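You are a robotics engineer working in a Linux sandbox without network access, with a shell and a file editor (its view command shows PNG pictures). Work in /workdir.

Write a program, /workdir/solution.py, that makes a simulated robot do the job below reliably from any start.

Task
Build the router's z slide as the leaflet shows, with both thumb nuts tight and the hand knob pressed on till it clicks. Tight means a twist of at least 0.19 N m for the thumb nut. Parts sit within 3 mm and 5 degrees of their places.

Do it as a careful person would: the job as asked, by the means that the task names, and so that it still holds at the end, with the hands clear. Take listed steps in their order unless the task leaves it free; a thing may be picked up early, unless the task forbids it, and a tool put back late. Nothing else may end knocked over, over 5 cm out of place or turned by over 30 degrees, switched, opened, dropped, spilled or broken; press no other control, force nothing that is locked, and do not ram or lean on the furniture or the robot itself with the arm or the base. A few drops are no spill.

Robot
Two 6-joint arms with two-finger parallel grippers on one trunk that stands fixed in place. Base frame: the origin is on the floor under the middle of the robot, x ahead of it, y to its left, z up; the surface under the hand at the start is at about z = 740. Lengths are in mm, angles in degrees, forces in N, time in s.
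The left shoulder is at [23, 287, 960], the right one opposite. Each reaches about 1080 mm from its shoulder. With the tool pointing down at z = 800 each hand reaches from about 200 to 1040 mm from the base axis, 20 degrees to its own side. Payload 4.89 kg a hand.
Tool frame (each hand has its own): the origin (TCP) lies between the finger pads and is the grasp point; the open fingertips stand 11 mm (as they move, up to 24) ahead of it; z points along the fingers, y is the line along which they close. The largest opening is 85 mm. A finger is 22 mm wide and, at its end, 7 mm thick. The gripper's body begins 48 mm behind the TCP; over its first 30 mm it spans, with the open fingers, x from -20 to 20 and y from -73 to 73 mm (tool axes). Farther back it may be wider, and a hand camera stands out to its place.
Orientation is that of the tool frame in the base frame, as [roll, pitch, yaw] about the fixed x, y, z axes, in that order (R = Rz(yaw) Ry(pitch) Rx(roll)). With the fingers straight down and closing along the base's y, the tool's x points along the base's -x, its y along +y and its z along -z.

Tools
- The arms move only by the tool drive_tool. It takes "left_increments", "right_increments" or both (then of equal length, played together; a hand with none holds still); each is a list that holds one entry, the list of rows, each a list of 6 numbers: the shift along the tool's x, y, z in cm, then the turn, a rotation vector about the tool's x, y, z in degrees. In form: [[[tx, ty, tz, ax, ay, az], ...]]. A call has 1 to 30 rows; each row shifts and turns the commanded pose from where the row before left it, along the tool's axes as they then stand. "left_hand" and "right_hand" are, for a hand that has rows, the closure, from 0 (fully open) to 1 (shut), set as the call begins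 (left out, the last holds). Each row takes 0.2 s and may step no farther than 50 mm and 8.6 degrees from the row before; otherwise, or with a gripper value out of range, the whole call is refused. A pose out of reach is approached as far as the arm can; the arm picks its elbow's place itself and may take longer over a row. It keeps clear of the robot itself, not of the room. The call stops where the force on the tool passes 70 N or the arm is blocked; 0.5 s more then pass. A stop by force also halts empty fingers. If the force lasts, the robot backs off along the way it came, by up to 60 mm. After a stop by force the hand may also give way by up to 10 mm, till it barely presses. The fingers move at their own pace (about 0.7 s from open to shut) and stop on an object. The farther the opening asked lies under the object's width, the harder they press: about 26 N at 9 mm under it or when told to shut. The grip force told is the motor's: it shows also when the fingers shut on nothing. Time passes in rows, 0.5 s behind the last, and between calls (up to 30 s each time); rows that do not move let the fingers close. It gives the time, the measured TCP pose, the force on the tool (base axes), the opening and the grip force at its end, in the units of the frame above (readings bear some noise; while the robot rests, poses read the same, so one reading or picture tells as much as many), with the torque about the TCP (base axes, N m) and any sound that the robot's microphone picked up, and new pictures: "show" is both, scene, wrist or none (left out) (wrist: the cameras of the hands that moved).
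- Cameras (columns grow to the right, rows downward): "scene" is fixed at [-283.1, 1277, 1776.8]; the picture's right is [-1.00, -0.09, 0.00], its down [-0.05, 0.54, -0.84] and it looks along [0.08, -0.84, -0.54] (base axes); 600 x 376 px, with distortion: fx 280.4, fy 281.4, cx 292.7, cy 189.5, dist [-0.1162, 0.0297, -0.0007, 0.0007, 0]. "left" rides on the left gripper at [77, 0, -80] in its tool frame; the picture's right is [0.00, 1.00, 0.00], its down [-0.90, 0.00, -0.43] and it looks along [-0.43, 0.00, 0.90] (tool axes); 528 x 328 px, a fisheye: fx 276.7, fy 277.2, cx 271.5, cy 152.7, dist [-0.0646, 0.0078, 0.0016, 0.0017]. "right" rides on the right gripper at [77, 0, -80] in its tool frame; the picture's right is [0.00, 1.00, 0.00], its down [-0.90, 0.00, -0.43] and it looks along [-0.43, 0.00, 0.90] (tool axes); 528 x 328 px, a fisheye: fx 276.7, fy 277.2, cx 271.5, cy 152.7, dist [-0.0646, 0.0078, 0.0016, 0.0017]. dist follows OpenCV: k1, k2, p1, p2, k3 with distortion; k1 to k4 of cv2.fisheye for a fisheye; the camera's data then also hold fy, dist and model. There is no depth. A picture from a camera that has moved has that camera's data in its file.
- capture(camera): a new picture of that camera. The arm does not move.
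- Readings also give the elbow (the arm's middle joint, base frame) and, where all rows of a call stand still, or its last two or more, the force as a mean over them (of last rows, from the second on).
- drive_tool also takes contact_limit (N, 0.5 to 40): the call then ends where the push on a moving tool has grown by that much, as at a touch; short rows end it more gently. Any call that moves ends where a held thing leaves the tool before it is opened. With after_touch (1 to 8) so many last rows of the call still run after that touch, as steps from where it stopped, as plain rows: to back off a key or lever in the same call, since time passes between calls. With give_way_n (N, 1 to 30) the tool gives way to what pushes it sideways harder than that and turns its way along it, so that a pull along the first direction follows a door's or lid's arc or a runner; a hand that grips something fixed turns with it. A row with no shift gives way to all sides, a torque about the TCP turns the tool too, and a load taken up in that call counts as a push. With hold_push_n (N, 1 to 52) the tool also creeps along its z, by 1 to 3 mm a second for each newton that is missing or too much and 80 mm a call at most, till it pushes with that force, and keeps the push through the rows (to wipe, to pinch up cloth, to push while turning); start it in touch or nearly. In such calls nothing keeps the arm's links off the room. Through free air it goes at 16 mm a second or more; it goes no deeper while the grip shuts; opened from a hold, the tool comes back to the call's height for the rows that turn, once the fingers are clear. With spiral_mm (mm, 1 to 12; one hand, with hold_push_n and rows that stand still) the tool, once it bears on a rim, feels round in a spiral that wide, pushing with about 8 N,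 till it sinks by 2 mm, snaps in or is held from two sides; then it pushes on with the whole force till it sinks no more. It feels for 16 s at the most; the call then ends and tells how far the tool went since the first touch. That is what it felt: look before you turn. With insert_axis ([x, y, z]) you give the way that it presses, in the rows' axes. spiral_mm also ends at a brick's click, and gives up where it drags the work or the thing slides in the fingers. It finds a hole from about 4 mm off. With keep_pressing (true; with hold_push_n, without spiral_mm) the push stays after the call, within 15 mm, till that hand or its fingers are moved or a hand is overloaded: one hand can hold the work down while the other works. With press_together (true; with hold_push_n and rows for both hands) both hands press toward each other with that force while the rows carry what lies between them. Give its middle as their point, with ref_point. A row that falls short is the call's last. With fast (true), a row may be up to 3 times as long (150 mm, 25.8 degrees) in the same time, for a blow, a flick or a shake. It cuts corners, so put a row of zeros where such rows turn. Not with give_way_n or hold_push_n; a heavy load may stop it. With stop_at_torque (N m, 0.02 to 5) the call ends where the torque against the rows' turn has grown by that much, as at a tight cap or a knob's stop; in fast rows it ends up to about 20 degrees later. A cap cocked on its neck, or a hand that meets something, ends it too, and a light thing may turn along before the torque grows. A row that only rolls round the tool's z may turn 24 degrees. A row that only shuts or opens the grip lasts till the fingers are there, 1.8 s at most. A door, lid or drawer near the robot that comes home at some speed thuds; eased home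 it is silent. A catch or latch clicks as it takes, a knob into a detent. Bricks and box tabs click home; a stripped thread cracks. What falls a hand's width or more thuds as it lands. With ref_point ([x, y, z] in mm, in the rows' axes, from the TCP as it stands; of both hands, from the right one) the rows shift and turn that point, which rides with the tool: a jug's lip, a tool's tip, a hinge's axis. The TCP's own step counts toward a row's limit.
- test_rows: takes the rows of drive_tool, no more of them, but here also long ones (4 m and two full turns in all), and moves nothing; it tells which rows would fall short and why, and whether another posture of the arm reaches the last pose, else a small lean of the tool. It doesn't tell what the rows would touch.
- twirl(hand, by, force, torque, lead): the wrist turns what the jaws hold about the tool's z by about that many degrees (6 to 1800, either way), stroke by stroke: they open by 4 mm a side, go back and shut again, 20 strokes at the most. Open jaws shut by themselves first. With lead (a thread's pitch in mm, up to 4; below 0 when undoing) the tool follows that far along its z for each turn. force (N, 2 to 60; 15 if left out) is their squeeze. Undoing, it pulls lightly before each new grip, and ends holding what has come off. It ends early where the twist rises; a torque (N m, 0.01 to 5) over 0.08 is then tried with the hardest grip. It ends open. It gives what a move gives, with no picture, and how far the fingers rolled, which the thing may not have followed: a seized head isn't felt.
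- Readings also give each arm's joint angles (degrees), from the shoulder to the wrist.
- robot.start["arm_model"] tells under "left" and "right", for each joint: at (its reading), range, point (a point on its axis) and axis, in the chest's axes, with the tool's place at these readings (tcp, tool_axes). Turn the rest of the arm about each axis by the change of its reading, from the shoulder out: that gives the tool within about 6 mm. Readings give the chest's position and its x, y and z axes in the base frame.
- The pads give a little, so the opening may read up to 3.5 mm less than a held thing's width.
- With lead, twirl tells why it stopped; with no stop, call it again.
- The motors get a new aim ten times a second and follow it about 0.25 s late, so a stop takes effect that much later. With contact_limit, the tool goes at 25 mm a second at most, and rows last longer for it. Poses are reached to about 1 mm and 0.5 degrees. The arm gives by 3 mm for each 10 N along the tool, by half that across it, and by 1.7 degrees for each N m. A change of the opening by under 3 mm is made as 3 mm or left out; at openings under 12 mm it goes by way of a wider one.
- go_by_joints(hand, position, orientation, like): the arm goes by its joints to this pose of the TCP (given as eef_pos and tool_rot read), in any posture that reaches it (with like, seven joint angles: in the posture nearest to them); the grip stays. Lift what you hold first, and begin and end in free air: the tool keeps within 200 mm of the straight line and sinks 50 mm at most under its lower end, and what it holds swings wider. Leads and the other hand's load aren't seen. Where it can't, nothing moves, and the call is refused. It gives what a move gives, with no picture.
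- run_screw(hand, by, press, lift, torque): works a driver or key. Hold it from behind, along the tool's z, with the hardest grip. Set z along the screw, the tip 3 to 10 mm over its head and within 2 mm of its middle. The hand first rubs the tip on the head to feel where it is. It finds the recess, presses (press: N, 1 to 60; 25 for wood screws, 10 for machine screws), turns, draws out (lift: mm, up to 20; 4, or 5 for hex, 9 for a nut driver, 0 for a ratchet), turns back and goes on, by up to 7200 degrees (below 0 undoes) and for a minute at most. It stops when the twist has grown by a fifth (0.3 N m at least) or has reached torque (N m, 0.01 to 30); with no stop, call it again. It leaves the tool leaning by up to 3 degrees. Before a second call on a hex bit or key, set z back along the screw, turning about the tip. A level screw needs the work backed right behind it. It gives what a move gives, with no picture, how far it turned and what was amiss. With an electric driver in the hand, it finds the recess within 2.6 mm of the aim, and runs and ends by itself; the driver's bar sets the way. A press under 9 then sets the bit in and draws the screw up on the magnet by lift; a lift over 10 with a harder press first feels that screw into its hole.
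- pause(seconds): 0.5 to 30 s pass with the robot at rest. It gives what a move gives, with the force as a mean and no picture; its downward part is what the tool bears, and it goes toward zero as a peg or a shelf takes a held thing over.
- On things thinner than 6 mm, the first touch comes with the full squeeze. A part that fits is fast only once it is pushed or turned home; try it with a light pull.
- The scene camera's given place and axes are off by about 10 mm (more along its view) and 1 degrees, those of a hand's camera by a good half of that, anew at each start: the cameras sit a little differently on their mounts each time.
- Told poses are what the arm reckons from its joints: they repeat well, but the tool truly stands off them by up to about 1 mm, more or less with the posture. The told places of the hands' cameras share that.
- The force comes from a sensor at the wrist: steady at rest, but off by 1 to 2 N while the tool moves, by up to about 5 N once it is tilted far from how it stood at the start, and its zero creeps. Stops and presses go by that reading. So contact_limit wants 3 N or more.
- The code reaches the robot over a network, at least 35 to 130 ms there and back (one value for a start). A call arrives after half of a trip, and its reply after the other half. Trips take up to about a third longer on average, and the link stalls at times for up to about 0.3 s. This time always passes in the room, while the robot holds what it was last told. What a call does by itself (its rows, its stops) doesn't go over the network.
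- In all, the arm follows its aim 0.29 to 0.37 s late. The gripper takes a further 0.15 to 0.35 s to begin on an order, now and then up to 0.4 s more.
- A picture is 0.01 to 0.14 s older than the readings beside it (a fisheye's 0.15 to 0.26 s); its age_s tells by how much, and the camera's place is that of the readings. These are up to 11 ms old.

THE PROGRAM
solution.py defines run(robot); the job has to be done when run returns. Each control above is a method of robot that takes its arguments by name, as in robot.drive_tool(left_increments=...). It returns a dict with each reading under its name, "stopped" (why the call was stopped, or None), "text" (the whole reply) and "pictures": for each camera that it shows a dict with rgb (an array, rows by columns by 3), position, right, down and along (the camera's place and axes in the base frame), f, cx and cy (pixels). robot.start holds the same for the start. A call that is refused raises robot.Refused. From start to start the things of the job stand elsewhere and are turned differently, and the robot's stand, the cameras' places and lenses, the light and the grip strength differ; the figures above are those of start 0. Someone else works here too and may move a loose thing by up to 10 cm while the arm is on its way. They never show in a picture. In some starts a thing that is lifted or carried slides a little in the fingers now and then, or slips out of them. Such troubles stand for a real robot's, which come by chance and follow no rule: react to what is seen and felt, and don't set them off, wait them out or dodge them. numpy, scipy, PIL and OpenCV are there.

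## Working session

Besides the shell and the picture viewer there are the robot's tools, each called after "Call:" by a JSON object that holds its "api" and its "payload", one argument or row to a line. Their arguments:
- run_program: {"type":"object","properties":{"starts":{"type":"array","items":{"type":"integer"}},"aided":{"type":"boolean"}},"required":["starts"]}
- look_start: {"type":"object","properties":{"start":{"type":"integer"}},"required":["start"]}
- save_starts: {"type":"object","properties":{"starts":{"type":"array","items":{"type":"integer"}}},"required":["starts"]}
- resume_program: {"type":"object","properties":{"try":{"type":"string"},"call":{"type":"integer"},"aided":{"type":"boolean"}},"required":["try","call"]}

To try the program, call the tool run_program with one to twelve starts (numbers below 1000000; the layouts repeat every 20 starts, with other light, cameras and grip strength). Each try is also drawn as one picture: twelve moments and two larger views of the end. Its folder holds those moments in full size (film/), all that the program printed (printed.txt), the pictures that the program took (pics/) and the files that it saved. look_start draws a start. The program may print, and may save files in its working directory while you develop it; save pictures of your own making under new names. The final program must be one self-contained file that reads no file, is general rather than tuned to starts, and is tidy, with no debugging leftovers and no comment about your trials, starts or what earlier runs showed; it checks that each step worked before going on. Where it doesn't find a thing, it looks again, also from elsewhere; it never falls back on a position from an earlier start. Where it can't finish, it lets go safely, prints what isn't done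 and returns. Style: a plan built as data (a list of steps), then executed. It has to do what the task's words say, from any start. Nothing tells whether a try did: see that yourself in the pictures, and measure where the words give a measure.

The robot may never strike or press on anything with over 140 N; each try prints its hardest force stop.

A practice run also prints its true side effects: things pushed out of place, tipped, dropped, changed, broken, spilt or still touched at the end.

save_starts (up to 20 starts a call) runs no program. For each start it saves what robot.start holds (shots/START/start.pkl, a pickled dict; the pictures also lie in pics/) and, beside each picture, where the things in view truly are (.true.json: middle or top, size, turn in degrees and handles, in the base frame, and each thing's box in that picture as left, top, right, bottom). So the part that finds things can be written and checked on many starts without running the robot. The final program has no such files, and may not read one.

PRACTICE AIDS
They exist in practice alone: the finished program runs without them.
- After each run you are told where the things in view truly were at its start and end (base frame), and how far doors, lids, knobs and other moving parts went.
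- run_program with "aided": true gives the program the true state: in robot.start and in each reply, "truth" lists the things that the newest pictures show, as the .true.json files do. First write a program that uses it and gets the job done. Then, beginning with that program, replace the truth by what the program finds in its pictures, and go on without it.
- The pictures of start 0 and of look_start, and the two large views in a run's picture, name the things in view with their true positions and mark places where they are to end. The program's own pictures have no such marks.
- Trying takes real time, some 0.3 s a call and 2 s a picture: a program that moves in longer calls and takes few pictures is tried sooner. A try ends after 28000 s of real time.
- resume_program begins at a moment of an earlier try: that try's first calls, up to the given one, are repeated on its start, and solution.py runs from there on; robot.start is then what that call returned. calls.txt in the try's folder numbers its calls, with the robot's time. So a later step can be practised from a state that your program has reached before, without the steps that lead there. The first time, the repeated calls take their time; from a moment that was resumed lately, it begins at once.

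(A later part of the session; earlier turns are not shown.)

```bash
cd /workdir && cat src/a_data.py
```

```text
"""Builds the router's z slide as its leaflet shows.

Lengths are in mm and angles in degrees. A pose of a hand is the array
(x, y, z, yaw, pitch): the line along which the jaws close is always level, and
the pitch is a turn about that line.
"""
from collections import namedtuple
from dataclasses import dataclass
from itertools import product

import cv2
import numpy as np
from scipy import ndimage
from scipy.optimize import least_squares, minimize
from scipy.spatial.transform import Rotation

# ---------------------------------------------------------------- the plan

TABLE = 740.0

# part: what is fitted.       y: its place along the base.
# seat: height of its middle over the table when it is set on.
# mouth: height of the hole, rod or stud that it meets first.
# slack: how far over its seat it may be let go.      then: what follows.
Step = namedtuple("Step", "name part y seat mouth slack then")
PLAN = [
    Step("lower bearing", "bearing", 0, 32.5, 34, 3.0, "tamp"),
    Step("first guide rod", "rod", -34, 77, 34, 6, "tamp"),
    Step("second guide rod", "rod", 34, 77, 34, 6, "tamp"),
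    Step("first buffer", "buffer", -34, 39, 138, 70, "let slide"),
    Step("second buffer", "buffer", 34, 39, 138, 70, "let slide"),
    Step("carriage", "carriage", 0, 58, 138, 8, "let slide"),
    Step("first bush", "bush", -34, 62.5, 138, 15, "tamp"),
    Step("second bush", "bush", 34, 62.5, 138, 15, "tamp"),
    Step("lead screw", "screw", 0, 97, 72, 3, "tamp"),
    Step("top bridge", "bridge", 0, 133, 165, 3, "tamp"),
    Step("upper bearing", "bearing", 0, 138.5, 165, 3.0, "tamp"),
    Step("first thumb nut", "nut", -62, 153, 152, 3, "tighten"),
    Step("second thumb nut", "nut", 62, 153, 152, 3, "tighten"),
    Step("spacer", "spacer", 0, 147, 165, 6, "tamp"),
    Step("hand knob", "knob", 0, 163, 165, 4, "click"),
]

# ---------------------------------------------------------------- the things

# An upright prism in a thing's own frame: a rectangle with rounded corners.
Solid = namedtuple("Solid", "x y half_x half_y radius low high")


def disc(diameter, low, high, x=0, y=0):
    return Solid(x, y, 0, 0, diameter / 2, low, high)


def block(size_x, size_y, low, high, x=0, y=0):
    return Solid(x, y, size_x / 2, size_y / 2, 0, low, high)


# A part's frame lies in its middle, a fixture's on the table under its middle.
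SHAPES = {
    "bearing": [disc(22, -3.5, 3.5)],
    "rod": [disc(10, -61, 61)],
    "buffer": [disc(20, -5, 5)],
    "carriage": [block(96, 36, -14, 14)],
    "bush": [disc(15.5, -17.5, 9.5), disc(22, 9.5, 17.5)],
    "screw": [disc(8, -68, 68), disc(10.2, -37, -25), disc(22, -25, -21.5)],
    "bridge": [block(148, 40, -7, 7)],
    "nut": [disc(15, -7.5, -2.5), disc(26, -2.5, 7.5)],
    "spacer": [disc(16, -5, 5)],
    "knob": [disc(19, -10, -4), disc(38, -4, 10)],
    "base": [block(96, 190, 0, 12), block(40, 148, 12, 34)]
    + [disc(12, 34, 126, y=y) for y in (-62, 62)]
    + [disc(6, 126, 152, y=y) for y in (-62, 62)],
    "rack": [block(48, 170, 0, 34)],
    "board": [block(120, 176, 0, 8)]
    + [disc(diameter, 8, high, x, y) for x in (-35, 35)
       for diameter, high, y in ((15, 16, 55), (8, 20, 55), (9, 14, 0), (8, 26, -55))],
    "leaflet": [block(193 - 0.7 * z, 420, z, z + 12, x=96 + 0.2 * z) for z in range(0, 265, 12)],
}

# width: across the jaws.      depth: of the fingertips under its top.
# squeeze: the opening asked.  shaft: what stands out of it once it is fitted.
Grip = namedtuple("Grip", "width depth squeeze shaft")
GRIPS = {
    "bearing": Grip(22, 4.2, 0, 8),
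    "rod": Grip(10, 30, 0, 0),
    "buffer": Grip(20, 7.5, 16.5, 10),
    "carriage": Grip(36, 12, 0, 0),
    "bush": Grip(22, 8, 0, 10),
    "screw": Grip(8, 34, 0, 0),
    "bridge": Grip(40, 11, 0, 8),
    "nut": Grip(26, 10.5, 0, 6),
    "spacer": Grip(16, 7, 0, 8),
    "knob": Grip(38, 13, 0, 0),
}

UP = np.array([0.0, 0.0, 1.0])
TOOL_DOWN = np.diag([-1.0, 1.0, -1.0])
CAMERA_AT = np.array([77.0, 0.0, -80.0])


class Mishap(Exception):
    """A move did not go as planned; the step is tried again."""


def about_z(angle):
    c, s = np.cos(np.radians(angle)), np.sin(np.radians(angle))
    return np.array([[c, -s, 0], [s, c, 0], [0, 0, 1]])


def tool_axes(yaw, pitch):
    c, s = np.cos(np.radians(pitch)), np.sin(np.radians(pitch))
    return about_z(yaw) @ np.array([[c, 0, -s], [0, 1, 0], [s, 0, c]]) @ TOOL_DOWN


def heading(vector):
    return np.degrees(np.arctan2(vector[1], vector[0]))


def raised(pose, by):
    return pose + [0, 0, by, 0, 0]


def outline(solid, count=24):
    """Points round the lower and the upper edge of a solid."""
    if solid.radius:
        angles = np.arange(count) * 2 * np.pi / count
        ring = solid.radius * np.c_[np.cos(angles), np.sin(angles)]
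    else:
        side = np.linspace(-1, 1, 8, endpoint=False)
        ones = np.ones(8)
        square = np.c_[np.r_[side, ones, -side, -ones], np.r_[-ones, side, ones, -side]]
        ring = square * [solid.half_x, solid.half_y]
    ring = ring + [solid.x, solid.y]
    return np.vstack([np.c_[ring, np.full(len(ring), z)] for z in (solid.low, solid.high)])


OUTLINES = {kind: [outline(solid) for solid in solids] for kind, solids in SHAPES.items()}


@dataclass(eq=False)
class Thing:
    kind: str
    pos: np.ndarray
    rot: np.ndarray
    fitted: bool = False

    def at(self, local):
        return self.pos + np.asarray(local, float) @ self.rot.T

    @property
    def hulls(self):
        return [self.at(points) for points in OUTLINES[self.kind]]

    @property
    def points(self):
        return np.vstack(self.hulls)

    @property
    def half_height(self):
        return max(solid.high for solid in SHAPES[self.kind])

    @property
    def is_round(self):
        return SHAPES[self.kind][0].radius > 0

    @property
    def tilt(self):
        return np.degrees(np.arccos(np.clip(self.rot[2, 2], -1, 1)))

    def seen_from(self, pos, rot):
        """The same thing, told in the frame at pos with the axes rot."""
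        return Thing(self.kind, (self.pos - pos) @ rot, rot.T @ self.rot)

    def carried_by(self, pos, rot):
        """The reverse of seen_from."""
        return Thing(self.kind, pos + rot @ self.pos, rot @ self.rot)
```

```bash
cd /workdir && cat src/b_arm.py
```

```text
# ---------------------------------------------------------------- the arms

STILL = [[0.0] * 6]


def tip_ahead(opening):
    """How far the fingertips stand ahead of the TCP."""
    return np.sqrt(57.5 ** 2 - (opening / 2 - 5.5) ** 2) - 33


def hand_cloud(opening):
    """Points on the fingers, gripper body, wrist and camera, in the tool frame."""
    tip, pad = tip_ahead(opening), opening / 2
    cuts = [(tip, 11, pad, pad + 7), (tip - 18, 11, pad, pad + 8), (tip - 34, 13, pad, pad + 11),
            (tip - 42, 19.5, pad, pad + 24), (tip - 48, 19.5, pad, pad + 32), (-48, 20, 0, 73)]
    points = []
    for z, half_x, inner, outer in cuts:
        xs = np.linspace(-half_x, half_x, int(half_x / 1.5) + 2)
        ys = np.linspace(inner, outer, int((outer - inner) / 3) + 2)
        points += [(x, side * y, z) for x, y, side in product(xs, ys, (-1, 1))]
    for z, radius in ((-78, 25), (-78, 31), (-78, 37), (-78, 43), (-78, 48), (-130, 52), (-190, 70)):
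        points += list(outline(disc(2 * radius, z, z), 48)[:48])
    for along, y, back in product(np.linspace(-42, 24, 13), np.linspace(-24, 24, 9), (0, 28)):
        points.append(CAMERA_AT + along * np.array([0.9, 0, 0.43]) + back * np.array([0.43, 0, -0.9]) + [0, y, 0])
    return np.array(points)


def between(start, end, step, turn=8.0):
    """Poses that lead from start (left out) to end in small steps."""
    change = end - start
    count = max(np.linalg.norm(change[:3]) / step, np.linalg.norm(change[3:]) / turn, 1)
    return list(np.linspace(start, end, int(np.ceil(count)) + 1)[1:])


class Arm:
    """One arm. It keeps track of the pose that the robot has been commanded to."""

    def __init__(self, robot, side):
        self.robot, self.side = robot, side
        self.sign = 1 if side == "left" else -1
        self.reply = robot.start
        self.heard = ""
        self.mount = np.zeros(6)
        self.base = None
        self.held = None
        self.pose = np.zeros(5)
        self.take_measured_pose()

    def read(self, name):
        return np.array(self.reply[f"{self.side}_{name}"], float)

    @property
    def pos(self):
        return self.read("eef_pos")

    @property
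    def rot(self):
        return Rotation.from_euler("xyz", self.read("tool_rot"), degrees=True).as_matrix()

    @property
    def opening(self):
        return float(self.read("grip_width"))

    def take_measured_pose(self):
        self.aim_pos, self.aim_rot, self.readings = self.pos, self.rot, 1
        yaw = heading(self.aim_rot[:, 1]) - 90
        yaw += 360 * np.round((self.pose[3] - yaw) / 360)
        ahead = self.aim_rot[:, 2] @ about_z(yaw)
        self.pose = np.r_[self.aim_pos, yaw, np.degrees(np.arctan2(ahead[0], -ahead[2]))]

    def blend_measured_pose(self):
        """Averages out the error in what the commanded pose is thought to be."""
        self.readings = min(self.readings + 1, 5)
        turn = Rotation.from_matrix(self.aim_rot.T @ self.rot).as_rotvec() / self.readings
        self.aim_pos = self.aim_pos + (self.pos - self.aim_pos) / self.readings
        self.aim_rot = self.aim_rot @ Rotation.from_rotvec(turn).as_matrix()

    def reaches(self, pose):
        """Whether the pose lies well within the arm's length and its wrist's range."""
        axes = tool_axes(*pose[3:])
        wrist = pose[:3] - 242 * axes[:, 2] - [60, 420 * self.sign, 960]
        radius = np.hypot(*wrist[:2])
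        if radius < 280:
            return False
        swing = heading(wrist) + self.sign * np.degrees(np.arcsin(134 / radius))
        outward, across, _ = about_z(swing).T
        link = np.cross(axes[:, 2], across)
        if np.linalg.norm(link) < 0.45:
            return False
        link /= np.linalg.norm(link)
        end = wrist - 100 * link
        return np.hypot(end @ outward, end[2]) < 808 and axes[:, 0] @ link < 0.97 and abs(pose[3] - swing) < 170

    def call(self, control, **arguments):
        self.reply = getattr(self.robot, control)(**arguments)
        self.heard += " ".join(line for line in self.reply["text"].splitlines() if "heard" in line)
        return self.reply

    def drive(self, rows, opening=None, **options):
        options[f"{self.side}_increments"] = [rows]
        if opening is not None:
            options[f"{self.side}_hand"] = float(np.clip(1 - opening / 85, 0, 1))
        return self.call("drive_tool", **options)

    def set_opening(self, opening):
        for _ in range(3):
            if not self.drive(STILL, opening)["stopped"]:
                break
            self.take_measured_pose()

    def move(self, *poses, step=35.0, free=True, **options):
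        """Goes through the poses. Returns False where a contact_limit ended the move."""
        path = [self.pose]
        for pose in poses:
            path += between(path[-1], pose, step)
        while len(path) > 1:
            leg, path = path[1:29], path[28:]
            rows, pos, rot = [], self.aim_pos, self.aim_rot
            for pose in leg:
                axes = tool_axes(*pose[3:])
                turn = Rotation.from_matrix(rot.T @ axes).as_rotvec(degrees=True)
                rows.append(np.r_[(pose[:3] - pos) @ rot / 10, turn].tolist())
                pos, rot = pose[:3], axes
            reply = self.drive(rows + STILL, **options)
            if reply["stopped"] and "as much as was asked" in reply["stopped"]:
                self.rest_on_line(leg[-1])
                return False
            if reply["stopped"] or "out of reach" in reply["text"]:
                self.take_measured_pose()
                raise Mishap(reply["stopped"] or "a pose was out of reach")
            self.pose, self.aim_pos, self.aim_rot = leg[-1], pos, rot
        if free:
            self.blend_measured_pose()
        return True

    def rest_on_line(self, goal):
        """After a touch the commanded pose lies on the way to the goal, as far as the tool got."""
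        way = goal - self.pose
        share = (self.pos - self.pose[:3]) @ way[:3] / max(way[:3] @ way[:3], 1e-6)
        self.pose = self.pose + np.clip(share, -0.2, 1) * way
        self.aim_pos, self.aim_rot = self.pose[:3], tool_axes(*self.pose[3:])

    def feel_down(self, z, limit=6.0, step=1.5):
        """Sinks to the height z. Returns False if something is met before."""
        return self.move(raised(self.pose, z - self.pose[2]), step=step, free=False, contact_limit=limit)

    def rise(self, by, **options):
        self.move(raised(self.pose, by), step=15, free=False, **options)

    def look(self):
        return View(self.robot.capture(camera=self.side)["pictures"][self.side], self)


# ---------------------------------------------------------------- room to move

class Relief:
    """How high things stand over each millimetre of the table, grown sideways by a margin."""

    CORNER, SIZE = np.array([100, -800]), np.array([1300, 1700])

    def __init__(self, things, margin):
        self.map = np.full(self.SIZE, TABLE, np.float32)
        hulls = [hull for thing in things for hull in thing.hulls]
        for hull in sorted(hulls, key=lambda points: points[:, 2].max()):
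            corners = cv2.convexHull(np.round((hull[:, :2] - self.CORNER)[:, ::-1] * 16).astype(np.int32))
            top = float(hull[:, 2].max())
            cv2.fillConvexPoly(self.map, corners, top, shift=4)
            if margin:
                cv2.polylines(self.map, [corners], True, top, 2 * margin, shift=4)

    def floor(self, pose, cloud):
        """The height down to which the TCP can sink at this pose before the cloud touches."""
        points = cloud @ tool_axes(*pose[3:]).T
        cells = np.clip(np.round(points[:, :2] + pose[:2] - self.CORNER).astype(int), 0, self.SIZE - 1)
        return float((self.map[cells[:, 0], cells[:, 1]] - points[:, 2]).max())


class Room:
    """Tells where a hand has room among some things."""

    MARGINS = (1, 2, 3, 5, 8)

    def __init__(self, things):
        self.reliefs = [Relief(things, margin) for margin in self.MARGINS]
        self.wide = Relief(things, 14)

    def floor(self, pose, cloud):
        return self.reliefs[1].floor(pose, cloud) + 1

    def clearance(self, pose, cloud):
        """The widest margin that the hand keeps when it comes straight down to the pose."""
        best = 0
        for margin, relief in zip(self.MARGINS, self.reliefs):
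            if relief.floor(pose, cloud) + 0.9 > pose[2]:
                break
            best = margin
        return best

    def route(self, arm, goal, cloud):
        """A short and low way from the arm's pose to a place right over the goal."""
        start, best = arm.pose, None
        vias = [None] + [goal + [x, y, 0, 0, 0] for x, y in product((-220, -90, 70), (-130, 0, 130))]
        for via in vias:
            stops = [start, goal] if via is None else [start, via, goal]
            path = np.array([start] + [pose for a, b in zip(stops, stops[1:]) for pose in between(a, b, 12, 5)])
            path[:, 2] = [self.wide.floor(pose, cloud) + 14 for pose in path]
            ends = np.maximum(path[[0, -1], 2], [start[2], goal[2]])
            path[:, 2] = ndimage.maximum_filter1d(path[:, 2], 3)
            path[[0, -1], 2] = np.maximum(path[[0, -1], 2], ends)
            rising, falling = np.maximum.accumulate(path[:, 2]), np.maximum.accumulate(path[::-1, 2])[::-1]
            path[:, 2] = np.minimum(rising, falling)
            cost = len(path) * 12 + 4 * path[:, 2].max() + 2 * path[:, 2].mean()
            if (best is None or cost < best[0]) and all(arm.reaches(pose) for pose in path[2::2]):
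                best = cost, path
        if best is None:
            raise Mishap("no way was found for the hand")
        return best[1]
```

```bash
cd /workdir && cat src/c_1view.py
```

```text
# ---------------------------------------------------------------- pictures

BLUE_TABLE, WOOD, BRASS, RED, GREEN, BLUE, DARK, LIGHT = (1 << bit for bit in range(8))
STEEL = DARK | LIGHT
COLOURS = {"bearing": RED, "rod": STEEL, "buffer": DARK, "carriage": GREEN, "bush": BRASS | WOOD, "screw": STEEL,
           "bridge": STEEL, "nut": RED, "spacer": BLUE, "knob": STEEL,
           "base": WOOD, "rack": WOOD, "board": WOOD, "leaflet": LIGHT}

# Circles that show on the top (high) and the underside (low) of a thing.
MARKS = {
    "bearing": [disc(diameter, -3.5, 3.5) for diameter in (8.6, 12, 18)],
    "buffer": [disc(11, -5, 5)],
    "carriage": [disc(diameter, -14, 14, x) for diameter, x in ((16.5, -34), (11, 0), (16.5, 34))],
    "bush": [disc(10.8, -17.5, 17.5)],
    "bridge": [disc(23, None, 7), disc(12, -7, None)]
    + [disc(diameter, -7, 7, side * x) for diameter, x in ((10.8, 34), (7.3, 62)) for side in (-1, 1)],
    "nut": [disc(6.5, -7.5, 7.5)],
    "spacer": [disc(9, -5, 5)],
    "knob": [disc(25, None, 10), disc(8, -10, None)],
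    "base": [disc(23.5, None, 34), disc(11.2, None, 34, y=-34), disc(11.2, None, 34, y=34)],
}


def colour_classes(rgb):
    """Sorts the pixels by how their colour differs from that of the blue table."""
    logs = np.log(cv2.GaussianBlur(rgb.astype(np.float32), (0, 0), 0.8) + 6)
    light, red, blue = logs[..., 1], logs[..., 0] - logs[..., 1], logs[..., 2] - logs[..., 1]
    bluish = (blue - red > 0.12) & (np.abs(blue + red + 0.05) < 0.12) & (light > np.log(45))
    if bluish.sum() < 500:
        return np.zeros(light.shape, np.uint8)
    bluish &= blue - red > np.percentile((blue - red)[bluish], 85) - 0.08
    light, red, blue = (channel - np.median(channel[bluish]) for channel in (light, red, blue))
    tests = [(red + blue > 0.18) & (red > 0.3), (blue - red > 0.3) & (blue > 0.08), (red + blue < -0.16) & (red < 0.04),
             blue < -0.63, blue < -0.27, (red - blue > 0.12) & (light < -0.5) | (light < -1.1), red - blue > 0.15]
    return np.select(tests, [RED, BLUE, GREEN, BRASS, WOOD, DARK, LIGHT], BLUE_TABLE).astype(np.uint8)


class View:
    """A picture from a hand's fisheye camera."""

    def __init__(self, picture, arm):
        self.arm, self.tool = arm, (arm.pos, arm.rot)
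        self.rgb = np.asarray(picture["rgb"], np.float32)
        self.focus = np.array([picture["f"], picture["fy"]])
        self.centre = np.array([picture["cx"], picture["cy"]])
        self.bend = np.r_[np.asarray(picture["dist"])[3::-1], 1]
        axes = np.array([picture["right"], picture["down"], picture["along"]], float).T
        self.told = np.array(picture["position"], float), Rotation.from_matrix(axes).as_matrix()
        self.set_mount(arm.mount)
        self.classes = colour_classes(self.rgb)
        self.blind = self.blind_spots(arm.opening)

    def set_mount(self, mount):
        """Corrects the told place of the camera by a shift and a turn in its own axes."""
        pos, rot = self.told
        self.eye = pos + rot @ mount[:3]
        self.axes = rot @ Rotation.from_rotvec(mount[3:], degrees=True).as_matrix()

    def project(self, points):
        local = (points - self.eye) @ self.axes
        off = np.hypot(local[..., 0], local[..., 1]) + 1e-9
        angle = np.minimum(np.arctan2(off, local[..., 2]), 1.6)
        return local[..., :2] * (angle * np.polyval(self.bend, angle ** 2) / off)[..., None] * self.focus + self.centre

    def paint(self, image, points, value, grow):
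        corners = cv2.convexHull(np.round(self.project(points) * 16).astype(np.int32))
        cv2.fillConvexPoly(image, corners, value, shift=4)
        cv2.polylines(image, [corners], True, value, 2 * grow, shift=4)

    def blind_spots(self, opening):
        """Where the picture shows the fingers or the lens's rim."""
        rows, columns = np.indices(self.rgb.shape[:2])
        blind = (np.hypot(columns - self.centre[0], rows - self.centre[1]) > 265).astype(np.uint8)
        cloud, tip = hand_cloud(opening), tip_ahead(opening)
        for side, (front, back) in product((-1, 1), ((tip + 1, tip - 35), (tip - 33, -49))):
            piece = cloud[(cloud[:, 1] * side > opening / 2 - 1) & (cloud[:, 2] < front) & (cloud[:, 2] > back)]
            self.paint(blind, self.tool[0] + piece @ self.tool[1].T, 1, 1)
        blind[[0, -1]] = blind[:, [0, -1]] = 1
        return blind > 0

    def index(self, points):
        pixels = np.clip(np.round(self.project(points)), 0, np.array(self.rgb.shape[1::-1]) - 1).astype(int)
        return pixels[..., 1], pixels[..., 0]

    def known_layer(self, things):
        """For each pixel: how high the known thing is that covers it, and whether that explains its colour."""
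        tops = np.zeros(self.classes.shape, np.float32)
        allowed = np.zeros_like(self.classes)
        for thing in things:
            for number, hull in enumerate(thing.hulls):
                cover = np.zeros_like(allowed)
                self.paint(cover, hull, 1, 1)
                np.maximum(tops, cover * hull[:, 2].max(), out=tops)
                wooden = number == 0 and thing.kind in FIXTURES
                allowed |= cover * np.uint8(WOOD | LIGHT if wooden else STEEL | COLOURS[thing.kind])
        return tops, (self.classes & allowed) > 0

    def find_edges(self, points, tangents, reach):
        """Looks across each expected edge for the change of colour. Returns pixels, normals and strengths."""
        pixels = self.project(points)
        along = self.project(points + 0.1 * tangents) - pixels
        along /= np.linalg.norm(along, axis=1, keepdims=True) + 1e-9
        normals = along[:, ::-1] * [-1, 1]
        offsets = np.arange(-reach - 1, reach + 1.01, 0.25)
        profile = 0
        for beside in (-1, 0, 1):
            grid = ((pixels + beside * along)[:, None] + offsets[:, None] * normals[:, None]).astype(np.float32)
            profile = profile + cv2.remap(self.rgb, grid[..., 0], grid[..., 1], cv2.INTER_CUBIC) / 3
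        slope = 4 * np.linalg.norm(ndimage.gaussian_filter1d(profile, 2, axis=1, order=1, mode="nearest"), axis=2)
        before, peak, after = slope[:, 3:-5], slope[:, 4:-4], slope[:, 5:-3]
        worth = np.where((peak >= before) & (peak >= after), peak, 0) * np.exp(-(offsets[4:-4] / reach) ** 2)
        best = np.arange(len(points)), worth.argmax(1)
        bump = np.clip(0.5 * (before - after)[best] / ((before - 2 * peak + after)[best] - 1e-6), -1, 1)
        found = pixels + (offsets[4:-4][best[1]] + 0.25 * bump)[:, None] * normals
        return found, normals, np.clip((peak[best] - 2) / 8, 0, 1) * (worth[best] > 0)


# ---------------------------------------------------------------- fitting shapes to edges

def edge_lines(solid, eye):
    """Points and tangents along those edges of a solid that are turned to the eye."""
    eye = eye - [solid.x, solid.y, 0]
    if solid.radius:
        count = int(10 + 2 * solid.radius)
        angles = np.arange(count) * 2 * np.pi / count
        normals = np.c_[np.cos(angles), np.sin(angles)]
        ring = solid.radius * normals
    else:
        ring, normals = [], []
        for normal in np.array([[1, 0], [-1, 0], [0, 1], [0, -1]]):
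            half = np.array([solid.half_x, solid.half_y])
            length = half @ np.abs(normal[::-1]) - 4
            for share in np.linspace(-1, 1, int(length / 3) + 2):
                ring.append(normal * half + share * length * normal[::-1])
                normals.append(normal)
        ring, normals = np.array(ring), np.array(normals)
    facing = ((eye[:2] - ring) * normals).sum(1) / np.linalg.norm(eye)
    lines = []
    for z, side in ((solid.high, 1), (solid.low, -1)):
        if z is not None:
            seen = (facing > 0.12) | (side * (eye[2] - z) > 0)
            lines.append(np.c_[ring, np.full(len(ring), z), -normals[:, 1], normals[:, 0], 0 * facing][seen])
    distance = np.hypot(*eye[:2])
    if solid.radius and None not in solid and distance > max(1.5 * solid.radius, 0.15 * abs(eye[2])):
        heights = np.linspace(solid.low, solid.high, int((solid.high - solid.low) / 4) + 3)[1:-1]
        for side in (-1, 1):
            x, y = solid.radius * about_z(heading(eye) + side * np.degrees(np.arccos(solid.radius / distance)))[:2, 0]
            lines.append([[x, y, z, 0, 0, 1] for z in heights])
    return np.vstack(lines + [np.zeros((0, 6))]) + [solid.x, solid.y, 0, 0, 0, 0]


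def hidden(points, eye, things):
    """Which of the points lie behind one of the things."""
    ways = (eye - points) / np.linalg.norm(eye - points, axis=1, keepdims=True)
    samples = points[:, None] + np.r_[1.5:8:1.5, 9:150:4][:, None] * ways[:, None]
    low, high = samples.min((0, 1)), samples.max((0, 1))
    covered = np.zeros(len(points), bool)
    for thing in things:
        local = (samples - thing.pos) @ thing.rot
        for solid, hull in zip(SHAPES[thing.kind], thing.hulls):
            if (hull.max(0) > low).all() and (hull.min(0) < high).all():
                out = np.abs(local[..., :2] - [solid.x, solid.y]) - [solid.half_x, solid.half_y]
                within = np.hypot(out[..., 0], out[..., 1]) < solid.radius - 0.3 if solid.radius else out.max(-1) < -0.3
                covered |= (within & (local[..., 2] > solid.low + 0.2) & (local[..., 2] < solid.high - 0.2)).any(1)
    return covered


def visible_edges(thing, view, others):
    """The edges of the thing that the view shows: points and tangents in the thing's frame."""
    eye = (view.eye - thing.pos) @ thing.rot
    lines = [edge_lines(solid, eye) for solid in SHAPES[thing.kind]]
    for mark in MARKS.get(thing.kind, []):
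        face = mark._replace(low=None) if eye[2] > 0 else mark._replace(high=None)
        if abs(eye[2]) > thing.half_height + 0.2 * np.linalg.norm(eye) * (thing.kind != "base"):
            lines.append(edge_lines(face, eye))
    lines = np.vstack(lines)
    points = thing.at(lines[:, :3])
    lines = lines[~view.blind[view.index(points)] & ~hidden(points, view.eye, [thing, *others])]
    return lines[:, :3], lines[:, 3:]


def fit_edges(thing, views, leeway, others=(), reaches=(4, 3, 2, 1.5), axes=np.eye(3), calibrate=False):
    """Moves the thing till its edges lie on those in the views. Returns it and how well it fits (0 to 1).

    leeway tells by how much it may be off: three shifts and three turns in the given axes.
    With calibrate, the mount of the views' camera is fitted along with it.
    """
    spread = np.r_[leeway, [8, 8, 8, 1, 1, 1] if calibrate else []]
    first = np.r_[np.zeros(6), views[0].arm.mount if calibrate else []]

    def posed(values):
        if calibrate:
            for view in views:
                view.set_mount(values[6:])
        turn = Rotation.from_rotvec(axes @ values[3:6], degrees=True).as_matrix()
        return Thing(thing.kind, thing.pos + axes @ values[:3], turn @ thing.rot)

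    def misses(values):
        moved = posed(values)
        return np.concatenate([((view.project(moved.at(points)) - found) * normals).sum(1)
                               for view, points, found, normals, _ in seen])

    values = first
    for reach in reaches:
        moved, seen = posed(values), []
        for view in views:
            points, tangents = visible_edges(moved, view, others)
            if len(points):
                seen.append((view, points, *view.find_edges(moved.at(points), tangents @ moved.rot.T, reach)))
        if not seen:
            return thing, 0.0
        strength = np.concatenate([entry[4] for entry in seen])
        miss = misses(values)
        slopes = np.array([misses(values + 0.01 * unit) - miss for unit in np.eye(len(values))]).T / 0.01
        change = np.zeros(len(values))
        for _ in range(6):
            weights = strength / (1 + ((miss + slopes @ change) * 3 / reach) ** 2) ** 2
            change = -np.linalg.solve(slopes.T * weights @ slopes + np.diag(spread ** -2.0),
                                      slopes.T * weights @ miss + values / spread ** 2)
        values = values + change
    quality = (strength * np.exp(-misses(values) ** 2 / 0.8)).sum() / (len(strength) + 5)
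    return posed(values), float(quality)


# ---------------------------------------------------------------- finding things by colour

class Map:
    """What a set of views shows over a rectangle of the table, at any height."""

    def __init__(self, views, known, middle, half, cell):
        self.views, self.cell = views, cell
        steps = [np.arange(-extent, extent + 0.1, cell) + centre for centre, extent in zip(middle, half)]
        self.grid = np.stack(np.meshgrid(*steps, indexing="ij"), -1)
        cells = np.clip(np.round(self.grid - Relief.CORNER).astype(int), 0, Relief.SIZE - 1)
        wide = cv2.morphologyEx(Relief([thing for thing in known if thing.kind != "leaflet"], 0).map,
                                cv2.MORPH_OPEN, np.ones((20, 20)))
        self.ground = wide[cells[..., 0], cells[..., 1]]
        self.layers = [view.known_layer(known) for view in views]
        self.looks = {}

    def share(self, colours, height):
        """How many of the views show one of the colours at each cell, this high over the ground."""
        height = 4 * round(height / 4)
        if height not in self.looks:
            points = np.dstack([self.grid, self.ground + height])
            self.looks[height] = []
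            for view, (tops, explained) in zip(self.views, self.layers):
                index = view.index(points)
                weight = (250 / np.linalg.norm(points - view.eye, axis=2)) ** 3
                weight *= ~view.blind[index] & (tops[index] < points[..., 2] + 10)
                self.looks[height].append((view.classes[index], explained[index], weight.astype(np.float32)))
        votes = total = 0
        for classes, explained, weight in self.looks[height]:
            match = (classes & colours) > 0
            votes, total = votes + weight * (match & ~explained), total + weight * np.where(match & explained, 0.3, 1)
        return (votes / (total + 0.01)).astype(np.float32)

    def stencil(self, hulls, grow=0):
        size = int((max(np.abs(hull[:, :2]).max() for hull in hulls) + 10) / self.cell)
        image = np.zeros((2 * size + 1, 2 * size + 1), np.uint8)
        for hull in hulls:
            corners = cv2.convexHull(np.round((hull[:, 1::-1] / self.cell + size) * 16).astype(np.int32))
            cv2.fillConvexPoly(image, corners, 1, shift=4)
        return cv2.distanceTransform(1 - image, cv2.DIST_L2, 3) * self.cell

    def score(self, thing):
        """How well a thing that stands like this one would explain the colours, at each cell."""
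        widest = max(thing.hulls, key=lambda hull: np.ptp(hull[:, 0]) * np.ptp(hull[:, 1]))
        height, hulls = widest[:, 2].mean(), thing.hulls
        if thing.kind == "leaflet":
            height, hulls = 6, [thing.at(outline(block(16, 420, 0, 0, x=12)))]
        elif thing.kind in FIXTURES:
            height = widest[:, 2].max()
        away = self.stencil(hulls)
        inside, around = away == 0, (away > 1.5) & (away < 8)
        if thing.kind == "bearing" and thing.tilt < 45:
            radius = np.hypot(*(np.indices(away.shape) - len(away) // 2)) * self.cell
            height, inside, around = 8, np.abs(radius - 7.5) < 1.6, (radius < 3.5) | (np.abs(radius - 13) < 2)
        if thing.kind == "base":
            middle = np.pad(self.stencil(hulls[1:2]), 200, constant_values=99)
            cut = (len(middle) - len(away)) // 2
            middle = middle[cut:-cut, cut:-cut]
            inside, around = inside & (middle > 8), around | (middle == 0)
        if thing.kind == "leaflet":
            ahead = (np.moveaxis(np.indices(away.shape), 0, -1) - len(away) // 2) * self.cell @ thing.rot[:2, 0]
            around = (away > 4) & (away < 20) & (ahead < 20)
        kernel = inside / inside.sum() - around / around.sum()
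        return cv2.filter2D(self.share(COLOURS[thing.kind], height), -1, kernel.astype(np.float32),
                            borderType=cv2.BORDER_CONSTANT)

    def find(self, stances, count=1):
        """The best places for things that stand like one of the stances, as (score, thing)."""
        scores = np.array([self.score(stance) for stance in stances])
        best, found = scores.max(0), []
        for _ in range(count):
            cell = np.unravel_index(best.argmax(), best.shape)
            stance = stances[scores[:, cell[0], cell[1]].argmax()]
            place = np.r_[self.grid[cell], self.ground[cell]]
            found.append((float(best[cell]), Thing(stance.kind, stance.pos + place, stance.rot)))
            best[np.linalg.norm(self.grid - place[:2], axis=2) < 15] = -1
        return found


def resting(kind, yaw=0.0, tilt=0.0):
    """A thing at the origin that lies on a level ground, its axis tilted towards the yaw."""
    rot = about_z(yaw) @ Rotation.from_euler("y", tilt, degrees=True).as_matrix()
    thing = Thing(kind, np.zeros(3), rot)
    thing.pos[2] = -thing.points[:, 2].min()
    return thing


FIXTURES = ("base", "board", "rack")
SYMMETRIC = ("bearing", "rod", "buffer", "spacer", "carriage")
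TILT_WHEN_LYING = {"bush": 83, "screw": 94.5}


def stances(kind):
    """The ways in which a loose part can lie."""
    if kind in ("carriage", "bridge"):
        return [resting(kind, yaw) for yaw in range(0, 180, 6)]
    lying = [resting(kind, yaw, TILT_WHEN_LYING.get(kind, 90))
             for yaw in range(0, 180 if kind in SYMMETRIC else 360, 5 if kind in ("rod", "screw") else 30)]
    if kind in ("rod", "screw"):
        return lying
    return [resting(kind)] + [resting(kind, 0, 180)] * (kind not in SYMMETRIC) + lying
```

```bash
cd /workdir && cat src/d_job.py
```

```text
# ---------------------------------------------------------------- choosing how to move a part

# pick, place: poses of the hand.      gap: opening of the jaws on the way to the part.
# final: whether the place is the part's own, or only a stop on the table.
Move = namedtuple("Move", "arm pick gap place final cost")
YAWS = np.arange(-172.5, 173, 7.5)


def lean_of(part, yaw):
    """The pitch by which the part's axis leans, as a hand at this yaw sees it."""
    axis = part.rot[:, 2] @ about_z(yaw)
    return np.degrees(np.arctan2(-axis[0], axis[2]))


def grasp_pose(part, yaw, pitch):
    """The pose in which a hand with this yaw and pitch takes the part."""
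    grip, axes = GRIPS[part.kind], tool_axes(yaw, pitch)
    corner = 11 * abs(np.sin(np.radians(pitch)))
    if part.tilt < 40:
        tips = part.at([0, 0, part.half_height - grip.depth])
        tips[2] += 11 * abs(np.sin(np.radians(pitch - lean_of(part, yaw))))
    else:
        station = part.half_height - min(grip.depth / 2 + 6 * (grip.depth > 20), part.half_height)
        middle = part.at([0, 0, station])
        lowest = part.points[:, 2].min() + 1.6 + corner
        tips = middle + axes[:, 2] * min(8, (middle[2] - lowest) / -axes[2, 2])
    return np.r_[tips - tip_ahead(grip.width) * axes[:, 2], yaw, pitch]


def grasps(part, room):
    """All ways to take the part, as (pose, gap, cost)."""
    width = GRIPS[part.kind].width
    if part.is_round and not 8 < part.tilt < 172:
        yaws = YAWS
    else:
        along = heading(part.rot[:, 2 if part.is_round else 0]) % 180
        yaws = (along, along - 180)
    pitches = (0, 8, -8, 16, -16, 24, -24) if part.tilt < 8 else range(-60, 37, 4)
    clouds = {gap: hand_cloud(gap) for gap in (width + 12, width + 6)}
    for yaw, pitch in product(yaws, pitches):
        pose = grasp_pose(part, yaw, pitch)
        clear, gap = max((room.clearance(pose, cloud) + 0.1 * gap, gap) for gap, cloud in clouds.items())
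        clear -= 0.1 * gap
        if clear > 0.5:
            yield pose, gap, 12 / clear + abs(pitch) / 6 + abs(yaw) / 120 + 1.0 * (gap < width + 12)


def held_in(part, pose):
    """The part in the tool frame, once the jaws have shut on it at the pose."""
    held = part.seen_from(pose[:3], tool_axes(*pose[3:]))
    held.pos[1] = 0
    return held


def pose_to_put(held, middle, yaw, pitch):
    return np.r_[middle - tool_axes(yaw, pitch) @ held.pos, yaw, pitch]


class Chooser:
    """Finds the best arm, grasp and way of putting for a part."""

    def __init__(self, arms, others, part, step):
        self.arms, self.part, self.step = arms, part, step
        self.others = others
        self.room = Room(others)
        self.cloud = hand_cloud(GRIPS[part.kind].width + 7)
        self.grasps = sorted(grasps(part, self.room), key=lambda grasp: grasp[2])

    def best(self):
        part = self.part
        ways = [(self.put_in_place, self.upright)] if part.tilt < 8 or part.kind == "rod" else []
        ways += [(self.put_on_table, self.upright), (self.put_on_table, lambda lean: 0)]
        for put, turn in ways:
            moves, places = [], {}
            for arm, (pick, gap, cost) in product(self.arms, self.grasps):
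                if not (arm.reaches(pick) and arm.reaches(raised(pick, 50))):
                    continue
                pitch = pick[4] + turn(lean_of(part, pick[3]))
                key = arm.side, pick[4], round(pitch)
                if key not in places and -62 < pitch < 38:
                    places[key] = list(put(arm, held_in(part, pick), pitch))
                for place, more in places.get(key, []):
                    total = cost + more + abs(pitch) / 6 + abs(place[3] - pick[3]) / 150
                    total += abs(part.pos[1] - 250 * arm.sign) / 400
                    moves.append(Move(arm, pick, gap, place, put == self.put_in_place, total))
            if moves:
                return min(moves, key=lambda move: move.cost)
        raise Mishap(f"no hand can take the {part.kind} where it lies")

    def upright(self, lean):
        """The change of pitch that stands the part up, or lays it down if it is upside down."""
        return -lean if abs(lean) < 135 else 90 - 180 * (lean > 0)

    def put_in_place(self, arm, held, pitch):
        step, base = self.step, arm.base
        seat = base.at([0, step.y, step.seat])
        hover = step.mouth + held.half_height - step.seat + 25
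        for yaw in YAWS if held.is_round else heading(base.rot[:, 0]) + np.array([-90, 90]):
            pose = pose_to_put(held, seat, yaw, pitch)
            short = max(self.room.floor(pose, self.cloud) - pose[2], 0)
            if short <= step.slack + 0.5 and arm.reaches(raised(pose, hover)):
                clear = self.room.clearance(raised(pose, short), self.cloud)
                yield pose, short / 8 + 12 / max(clear, 1)

    def put_on_table(self, arm, held, pitch):
        spot = self.free_spot()
        for yaw in YAWS[1::4] if held.is_round else (-90, 0, 90):
            lowest = held.carried_by(0, tool_axes(yaw, pitch))
            middle = np.r_[spot, TABLE + lowest.pos[2] - lowest.points[:, 2].min()]
            pose = pose_to_put(held, middle, yaw, pitch)
            if arm.reaches(pose) and arm.reaches(raised(pose, 50)):
                clear = self.room.clearance(raised(pose, 3), self.cloud)
                if clear:
                    yield pose, 12 / clear + abs(yaw) / 120

    def free_spot(self):
        """The most open place on the table before the base that both arms reach."""
        if not hasattr(self, "spot"):
            base = self.arms[0].base
            taken = np.vstack([thing.points[:, :2] for thing in self.others])
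            spots = [np.array([base.pos[0] - back, y]) for back in range(100, 201, 10) for y in range(-160, 221, 10)]
            spots = [spot for spot in spots if all(arm.reaches(np.r_[spot, TABLE + 150, 0, 0]) for arm in self.arms)]
            self.spot = max(spots, key=lambda spot: min(np.linalg.norm(taken - spot, axis=1).min(), 110)
                            - 0.05 * np.linalg.norm(spot - base.pos[:2] + [150, 0]))
        return self.spot


# ---------------------------------------------------------------- doing the job

SEARCH = [np.zeros(2)] + [ring * 1.1 * about_z(360 * k / count)[:2, 0]
                          for ring, count in ((1, 6), (2, 12), (3, 16)) for k in range(count)]


class Job:
    def __init__(self, robot):
        self.arms = [Arm(robot, "left"), Arm(robot, "right")]
        self.fixtures, self.parts = {}, []
        self.eyes = Eyes(self, robot.start)

    def things(self, but=None):
        return [thing for thing in [*self.fixtures.values(), *self.parts] if thing is not but]

    # -- getting about

    def travel(self, arm, goal, opening=None):
        """Takes the hand, and what it holds, over everything to the goal."""
        for other in self.arms:
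            if other is not arm:
                self.park(other)
        self.go(arm, goal, opening)

    def go(self, arm, goal, opening=None):
        cloud = hand_cloud(arm.opening)
        if opening is not None:
            cloud = np.vstack([cloud, hand_cloud(opening)])
        if arm.held:
            cloud = np.vstack([cloud, arm.held.points])
        path = Room(self.things()).route(arm, goal, cloud)
        if path[0, 2] > arm.pose[2] + 1:
            arm.rise(path[0, 2] - arm.pose[2])
        if not arm.held:
            path = [*path[:-1:2], path[-1]]
        arm.move(*path[1:], opening=opening)
        if arm.pose[2] > goal[2] + 0.5:
            arm.move(goal, step=12)

    def park(self, arm):
        home = np.array([420.0, 470 * arm.sign, 1000, 0, 0])
        if np.abs(arm.pose - home).max() > 5:
            self.go(arm, home)

    # -- taking a part

    def take(self, step):
        """Picks up a part for the step. Returns the move that it is part of."""
        part = self.eyes.find(step.part)
        move = Chooser(self.arms, self.things(but=part), part, step).best()
        arm, grip = move.arm, GRIPS[part.kind]
        print(f"  take {part.kind} {part.pos.round(1)} tilt {part.tilt:.0f} {arm.side} pick {move.pick.round(1)} gap {move.gap} place {move.place.round(1)} final {move.final} cost {move.cost:.1f}")
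        self.travel(arm, raised(move.pick, min(grip.depth, 12) + 34), move.gap)
        self.eyes.confirm(arm, part)
        yaw = move.pick[3]
        if not part.is_round:
            yaw += (heading(part.rot[:, 0]) - yaw + 90) % 180 - 90
        pick = grasp_pose(part, yaw, move.pick[4])
        arm.move(raised(pick, min(grip.depth, 12) + 22))
        if not arm.feel_down(pick[2], limit=7, step=4) and arm.pose[2] > pick[2] + 1.5:
            raise Mishap(f"the fingers met something on the way down to the {part.kind}")
        held = held_in(part, np.r_[arm.pos, pick[3:]])
        arm.set_opening(grip.squeeze)
        arm.held = held
        self.parts.remove(part)
        self.check_hold(arm)
        return move

    def check_hold(self, arm):
        grip = GRIPS[arm.held.kind]
        if not max(grip.width - 4.5, grip.squeeze + 0.5) < arm.opening < grip.width + 2:
            raise Mishap(f"the jaws do not hold the {arm.held.kind} (opening {arm.opening:.1f})")

    def let_go(self, arm):
        """Opens the jaws a little. Returns the part as it was held."""
        part = arm.held.carried_by(arm.pos, arm.rot)
        arm.held = None
        arm.set_opening(GRIPS[part.kind].width + 7)
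        return part

    def set_down(self, move):
        arm = move.arm
        self.travel(arm, raised(move.place, 20))
        self.check_hold(arm)
        arm.feel_down(move.place[2] - 3, limit=4)
        self.parts.append(self.let_go(arm))
        arm.rise(30)

    # -- fitting a part

    def fit(self, move, step):
        arm, (yaw, pitch) = move.arm, move.place[3:]
        seat = arm.base.at([0, step.y, step.seat])
        approach = step.mouth + arm.held.half_height - step.seat
        self.travel(arm, raised(pose_to_put(arm.held, seat, yaw, pitch), approach + 12))
        self.check_hold(arm)
        self.eyes.check_held(arm)
        goal = pose_to_put(arm.held, seat, yaw, pitch)
        arm.move(raised(goal, approach + 5))
        floor = Room(self.things()).floor(goal, hand_cloud(GRIPS[step.part].width + 7))
        self.work_in(arm, max(goal[2] - 3, floor), goal[2] + step.slack + 1)
        self.check_hold(arm)
        part = Thing(step.part, seat, arm.base.rot @ about_z(90), fitted=True)
        {"tamp": self.tamp, "let slide": self.let_slide, "tighten": self.tighten, "click": self.click}[step.then](arm, part)
        self.parts.append(part)

    def work_in(self, arm, lowest, enough):
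        """Sinks towards the height lowest, and feels about where the part catches above enough."""
        centre, level, tries = arm.pose.copy(), np.inf, 0
        while not arm.feel_down(lowest) and arm.pose[2] > enough:
            print(f"  caught {arm.pose[2] - enough:.1f} over, try {tries}, f {arm.read('wrist_force')} dev {(arm.pos - arm.pose[:3]).round(1)}")
            if arm.pose[2] < level - 2.5:
                centre, level, tries = arm.pose.copy(), arm.pose[2], 0
            tries += 1
            if tries == len(SEARCH):
                raise Mishap(f"the {arm.held.kind} does not go in")
            above = raised(arm.pose, 3)
            arm.move(above, np.r_[centre[:2] + SEARCH[tries], above[2:]], free=False)

    def let_slide(self, arm, part):
        self.let_go(arm)

    def press(self, arm, part, force):
        """Lets go of the part and presses on it with the fingertips. Returns how far it stands proud."""
        self.let_go(arm)
        shaft = GRIPS[part.kind].shaft
        opening = shaft + 4 if shaft else 0
        yaw, pitch = arm.pose[3:]
        tips = part.at([0, 0, part.half_height + 11 * abs(np.sin(np.radians(pitch)))])
        touch = np.r_[tips - tip_ahead(opening) * tool_axes(yaw, pitch)[:, 2], yaw, pitch]
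        arm.rise(max(GRIPS[part.kind].depth + 4, touch[2] + 8 - arm.pose[2]))
        arm.move(np.r_[touch[:2], arm.pose[2:]], opening=opening)
        arm.set_opening(opening)
        arm.feel_down(touch[2] - 2 - 0.4 * force, limit=force, step=1)
        return arm.pos[2] - touch[2]

    def tamp(self, arm, part):
        proud = self.press(arm, part, 6)
        print(f"  TAMP {part.kind} {proud:.1f} f {arm.read('wrist_force')}")

    def click(self, arm, part):
        arm.heard = ""
        proud = self.press(arm, part, 32)
        print(f"  CLICK {proud:.1f} f {arm.read('wrist_force')} {arm.heard}")

    def tighten(self, arm, part):
        start = arm.pos[2]
        for _ in range(6):
            reply = arm.call("twirl", hand=arm.side, by=1800, lead=1.0, torque=0.3)
            arm.take_measured_pose()
            if "torque asked" in reply["text"] or "hold nothing" in reply["text"]:
                break
        arm.held = None
        part.pos[2] -= 5.5
        print(f"  TIGHT ran {start - arm.pos[2]:.1f}")

    # -- the steps

    def do(self, step):
        for _ in range(5):
            try:
                move = self.take(step)
                if move.final:
                    return self.fit(move, step)
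                self.set_down(move)
            except Mishap as mishap:
                print(f"{step.name}: {mishap}")
                self.recover()
        raise Mishap("too many tries")

    def recover(self):
        for arm in self.arms:
            if arm.held:
                self.let_go(arm)
        self.eyes.survey()

    def run(self):
        todo = list(PLAN)
        try:
            self.eyes.get_bearings()
            while todo:
                print("STEP", todo[0].name)
                self.do(todo[0])
                todo.pop(0)
        except Mishap as mishap:
            print(f"Stopped: {mishap}. Not done: {', '.join(step.name for step in todo)}.")
        for arm in self.arms:
            self.park(arm)


def run(robot):
    Job(robot).run()
```

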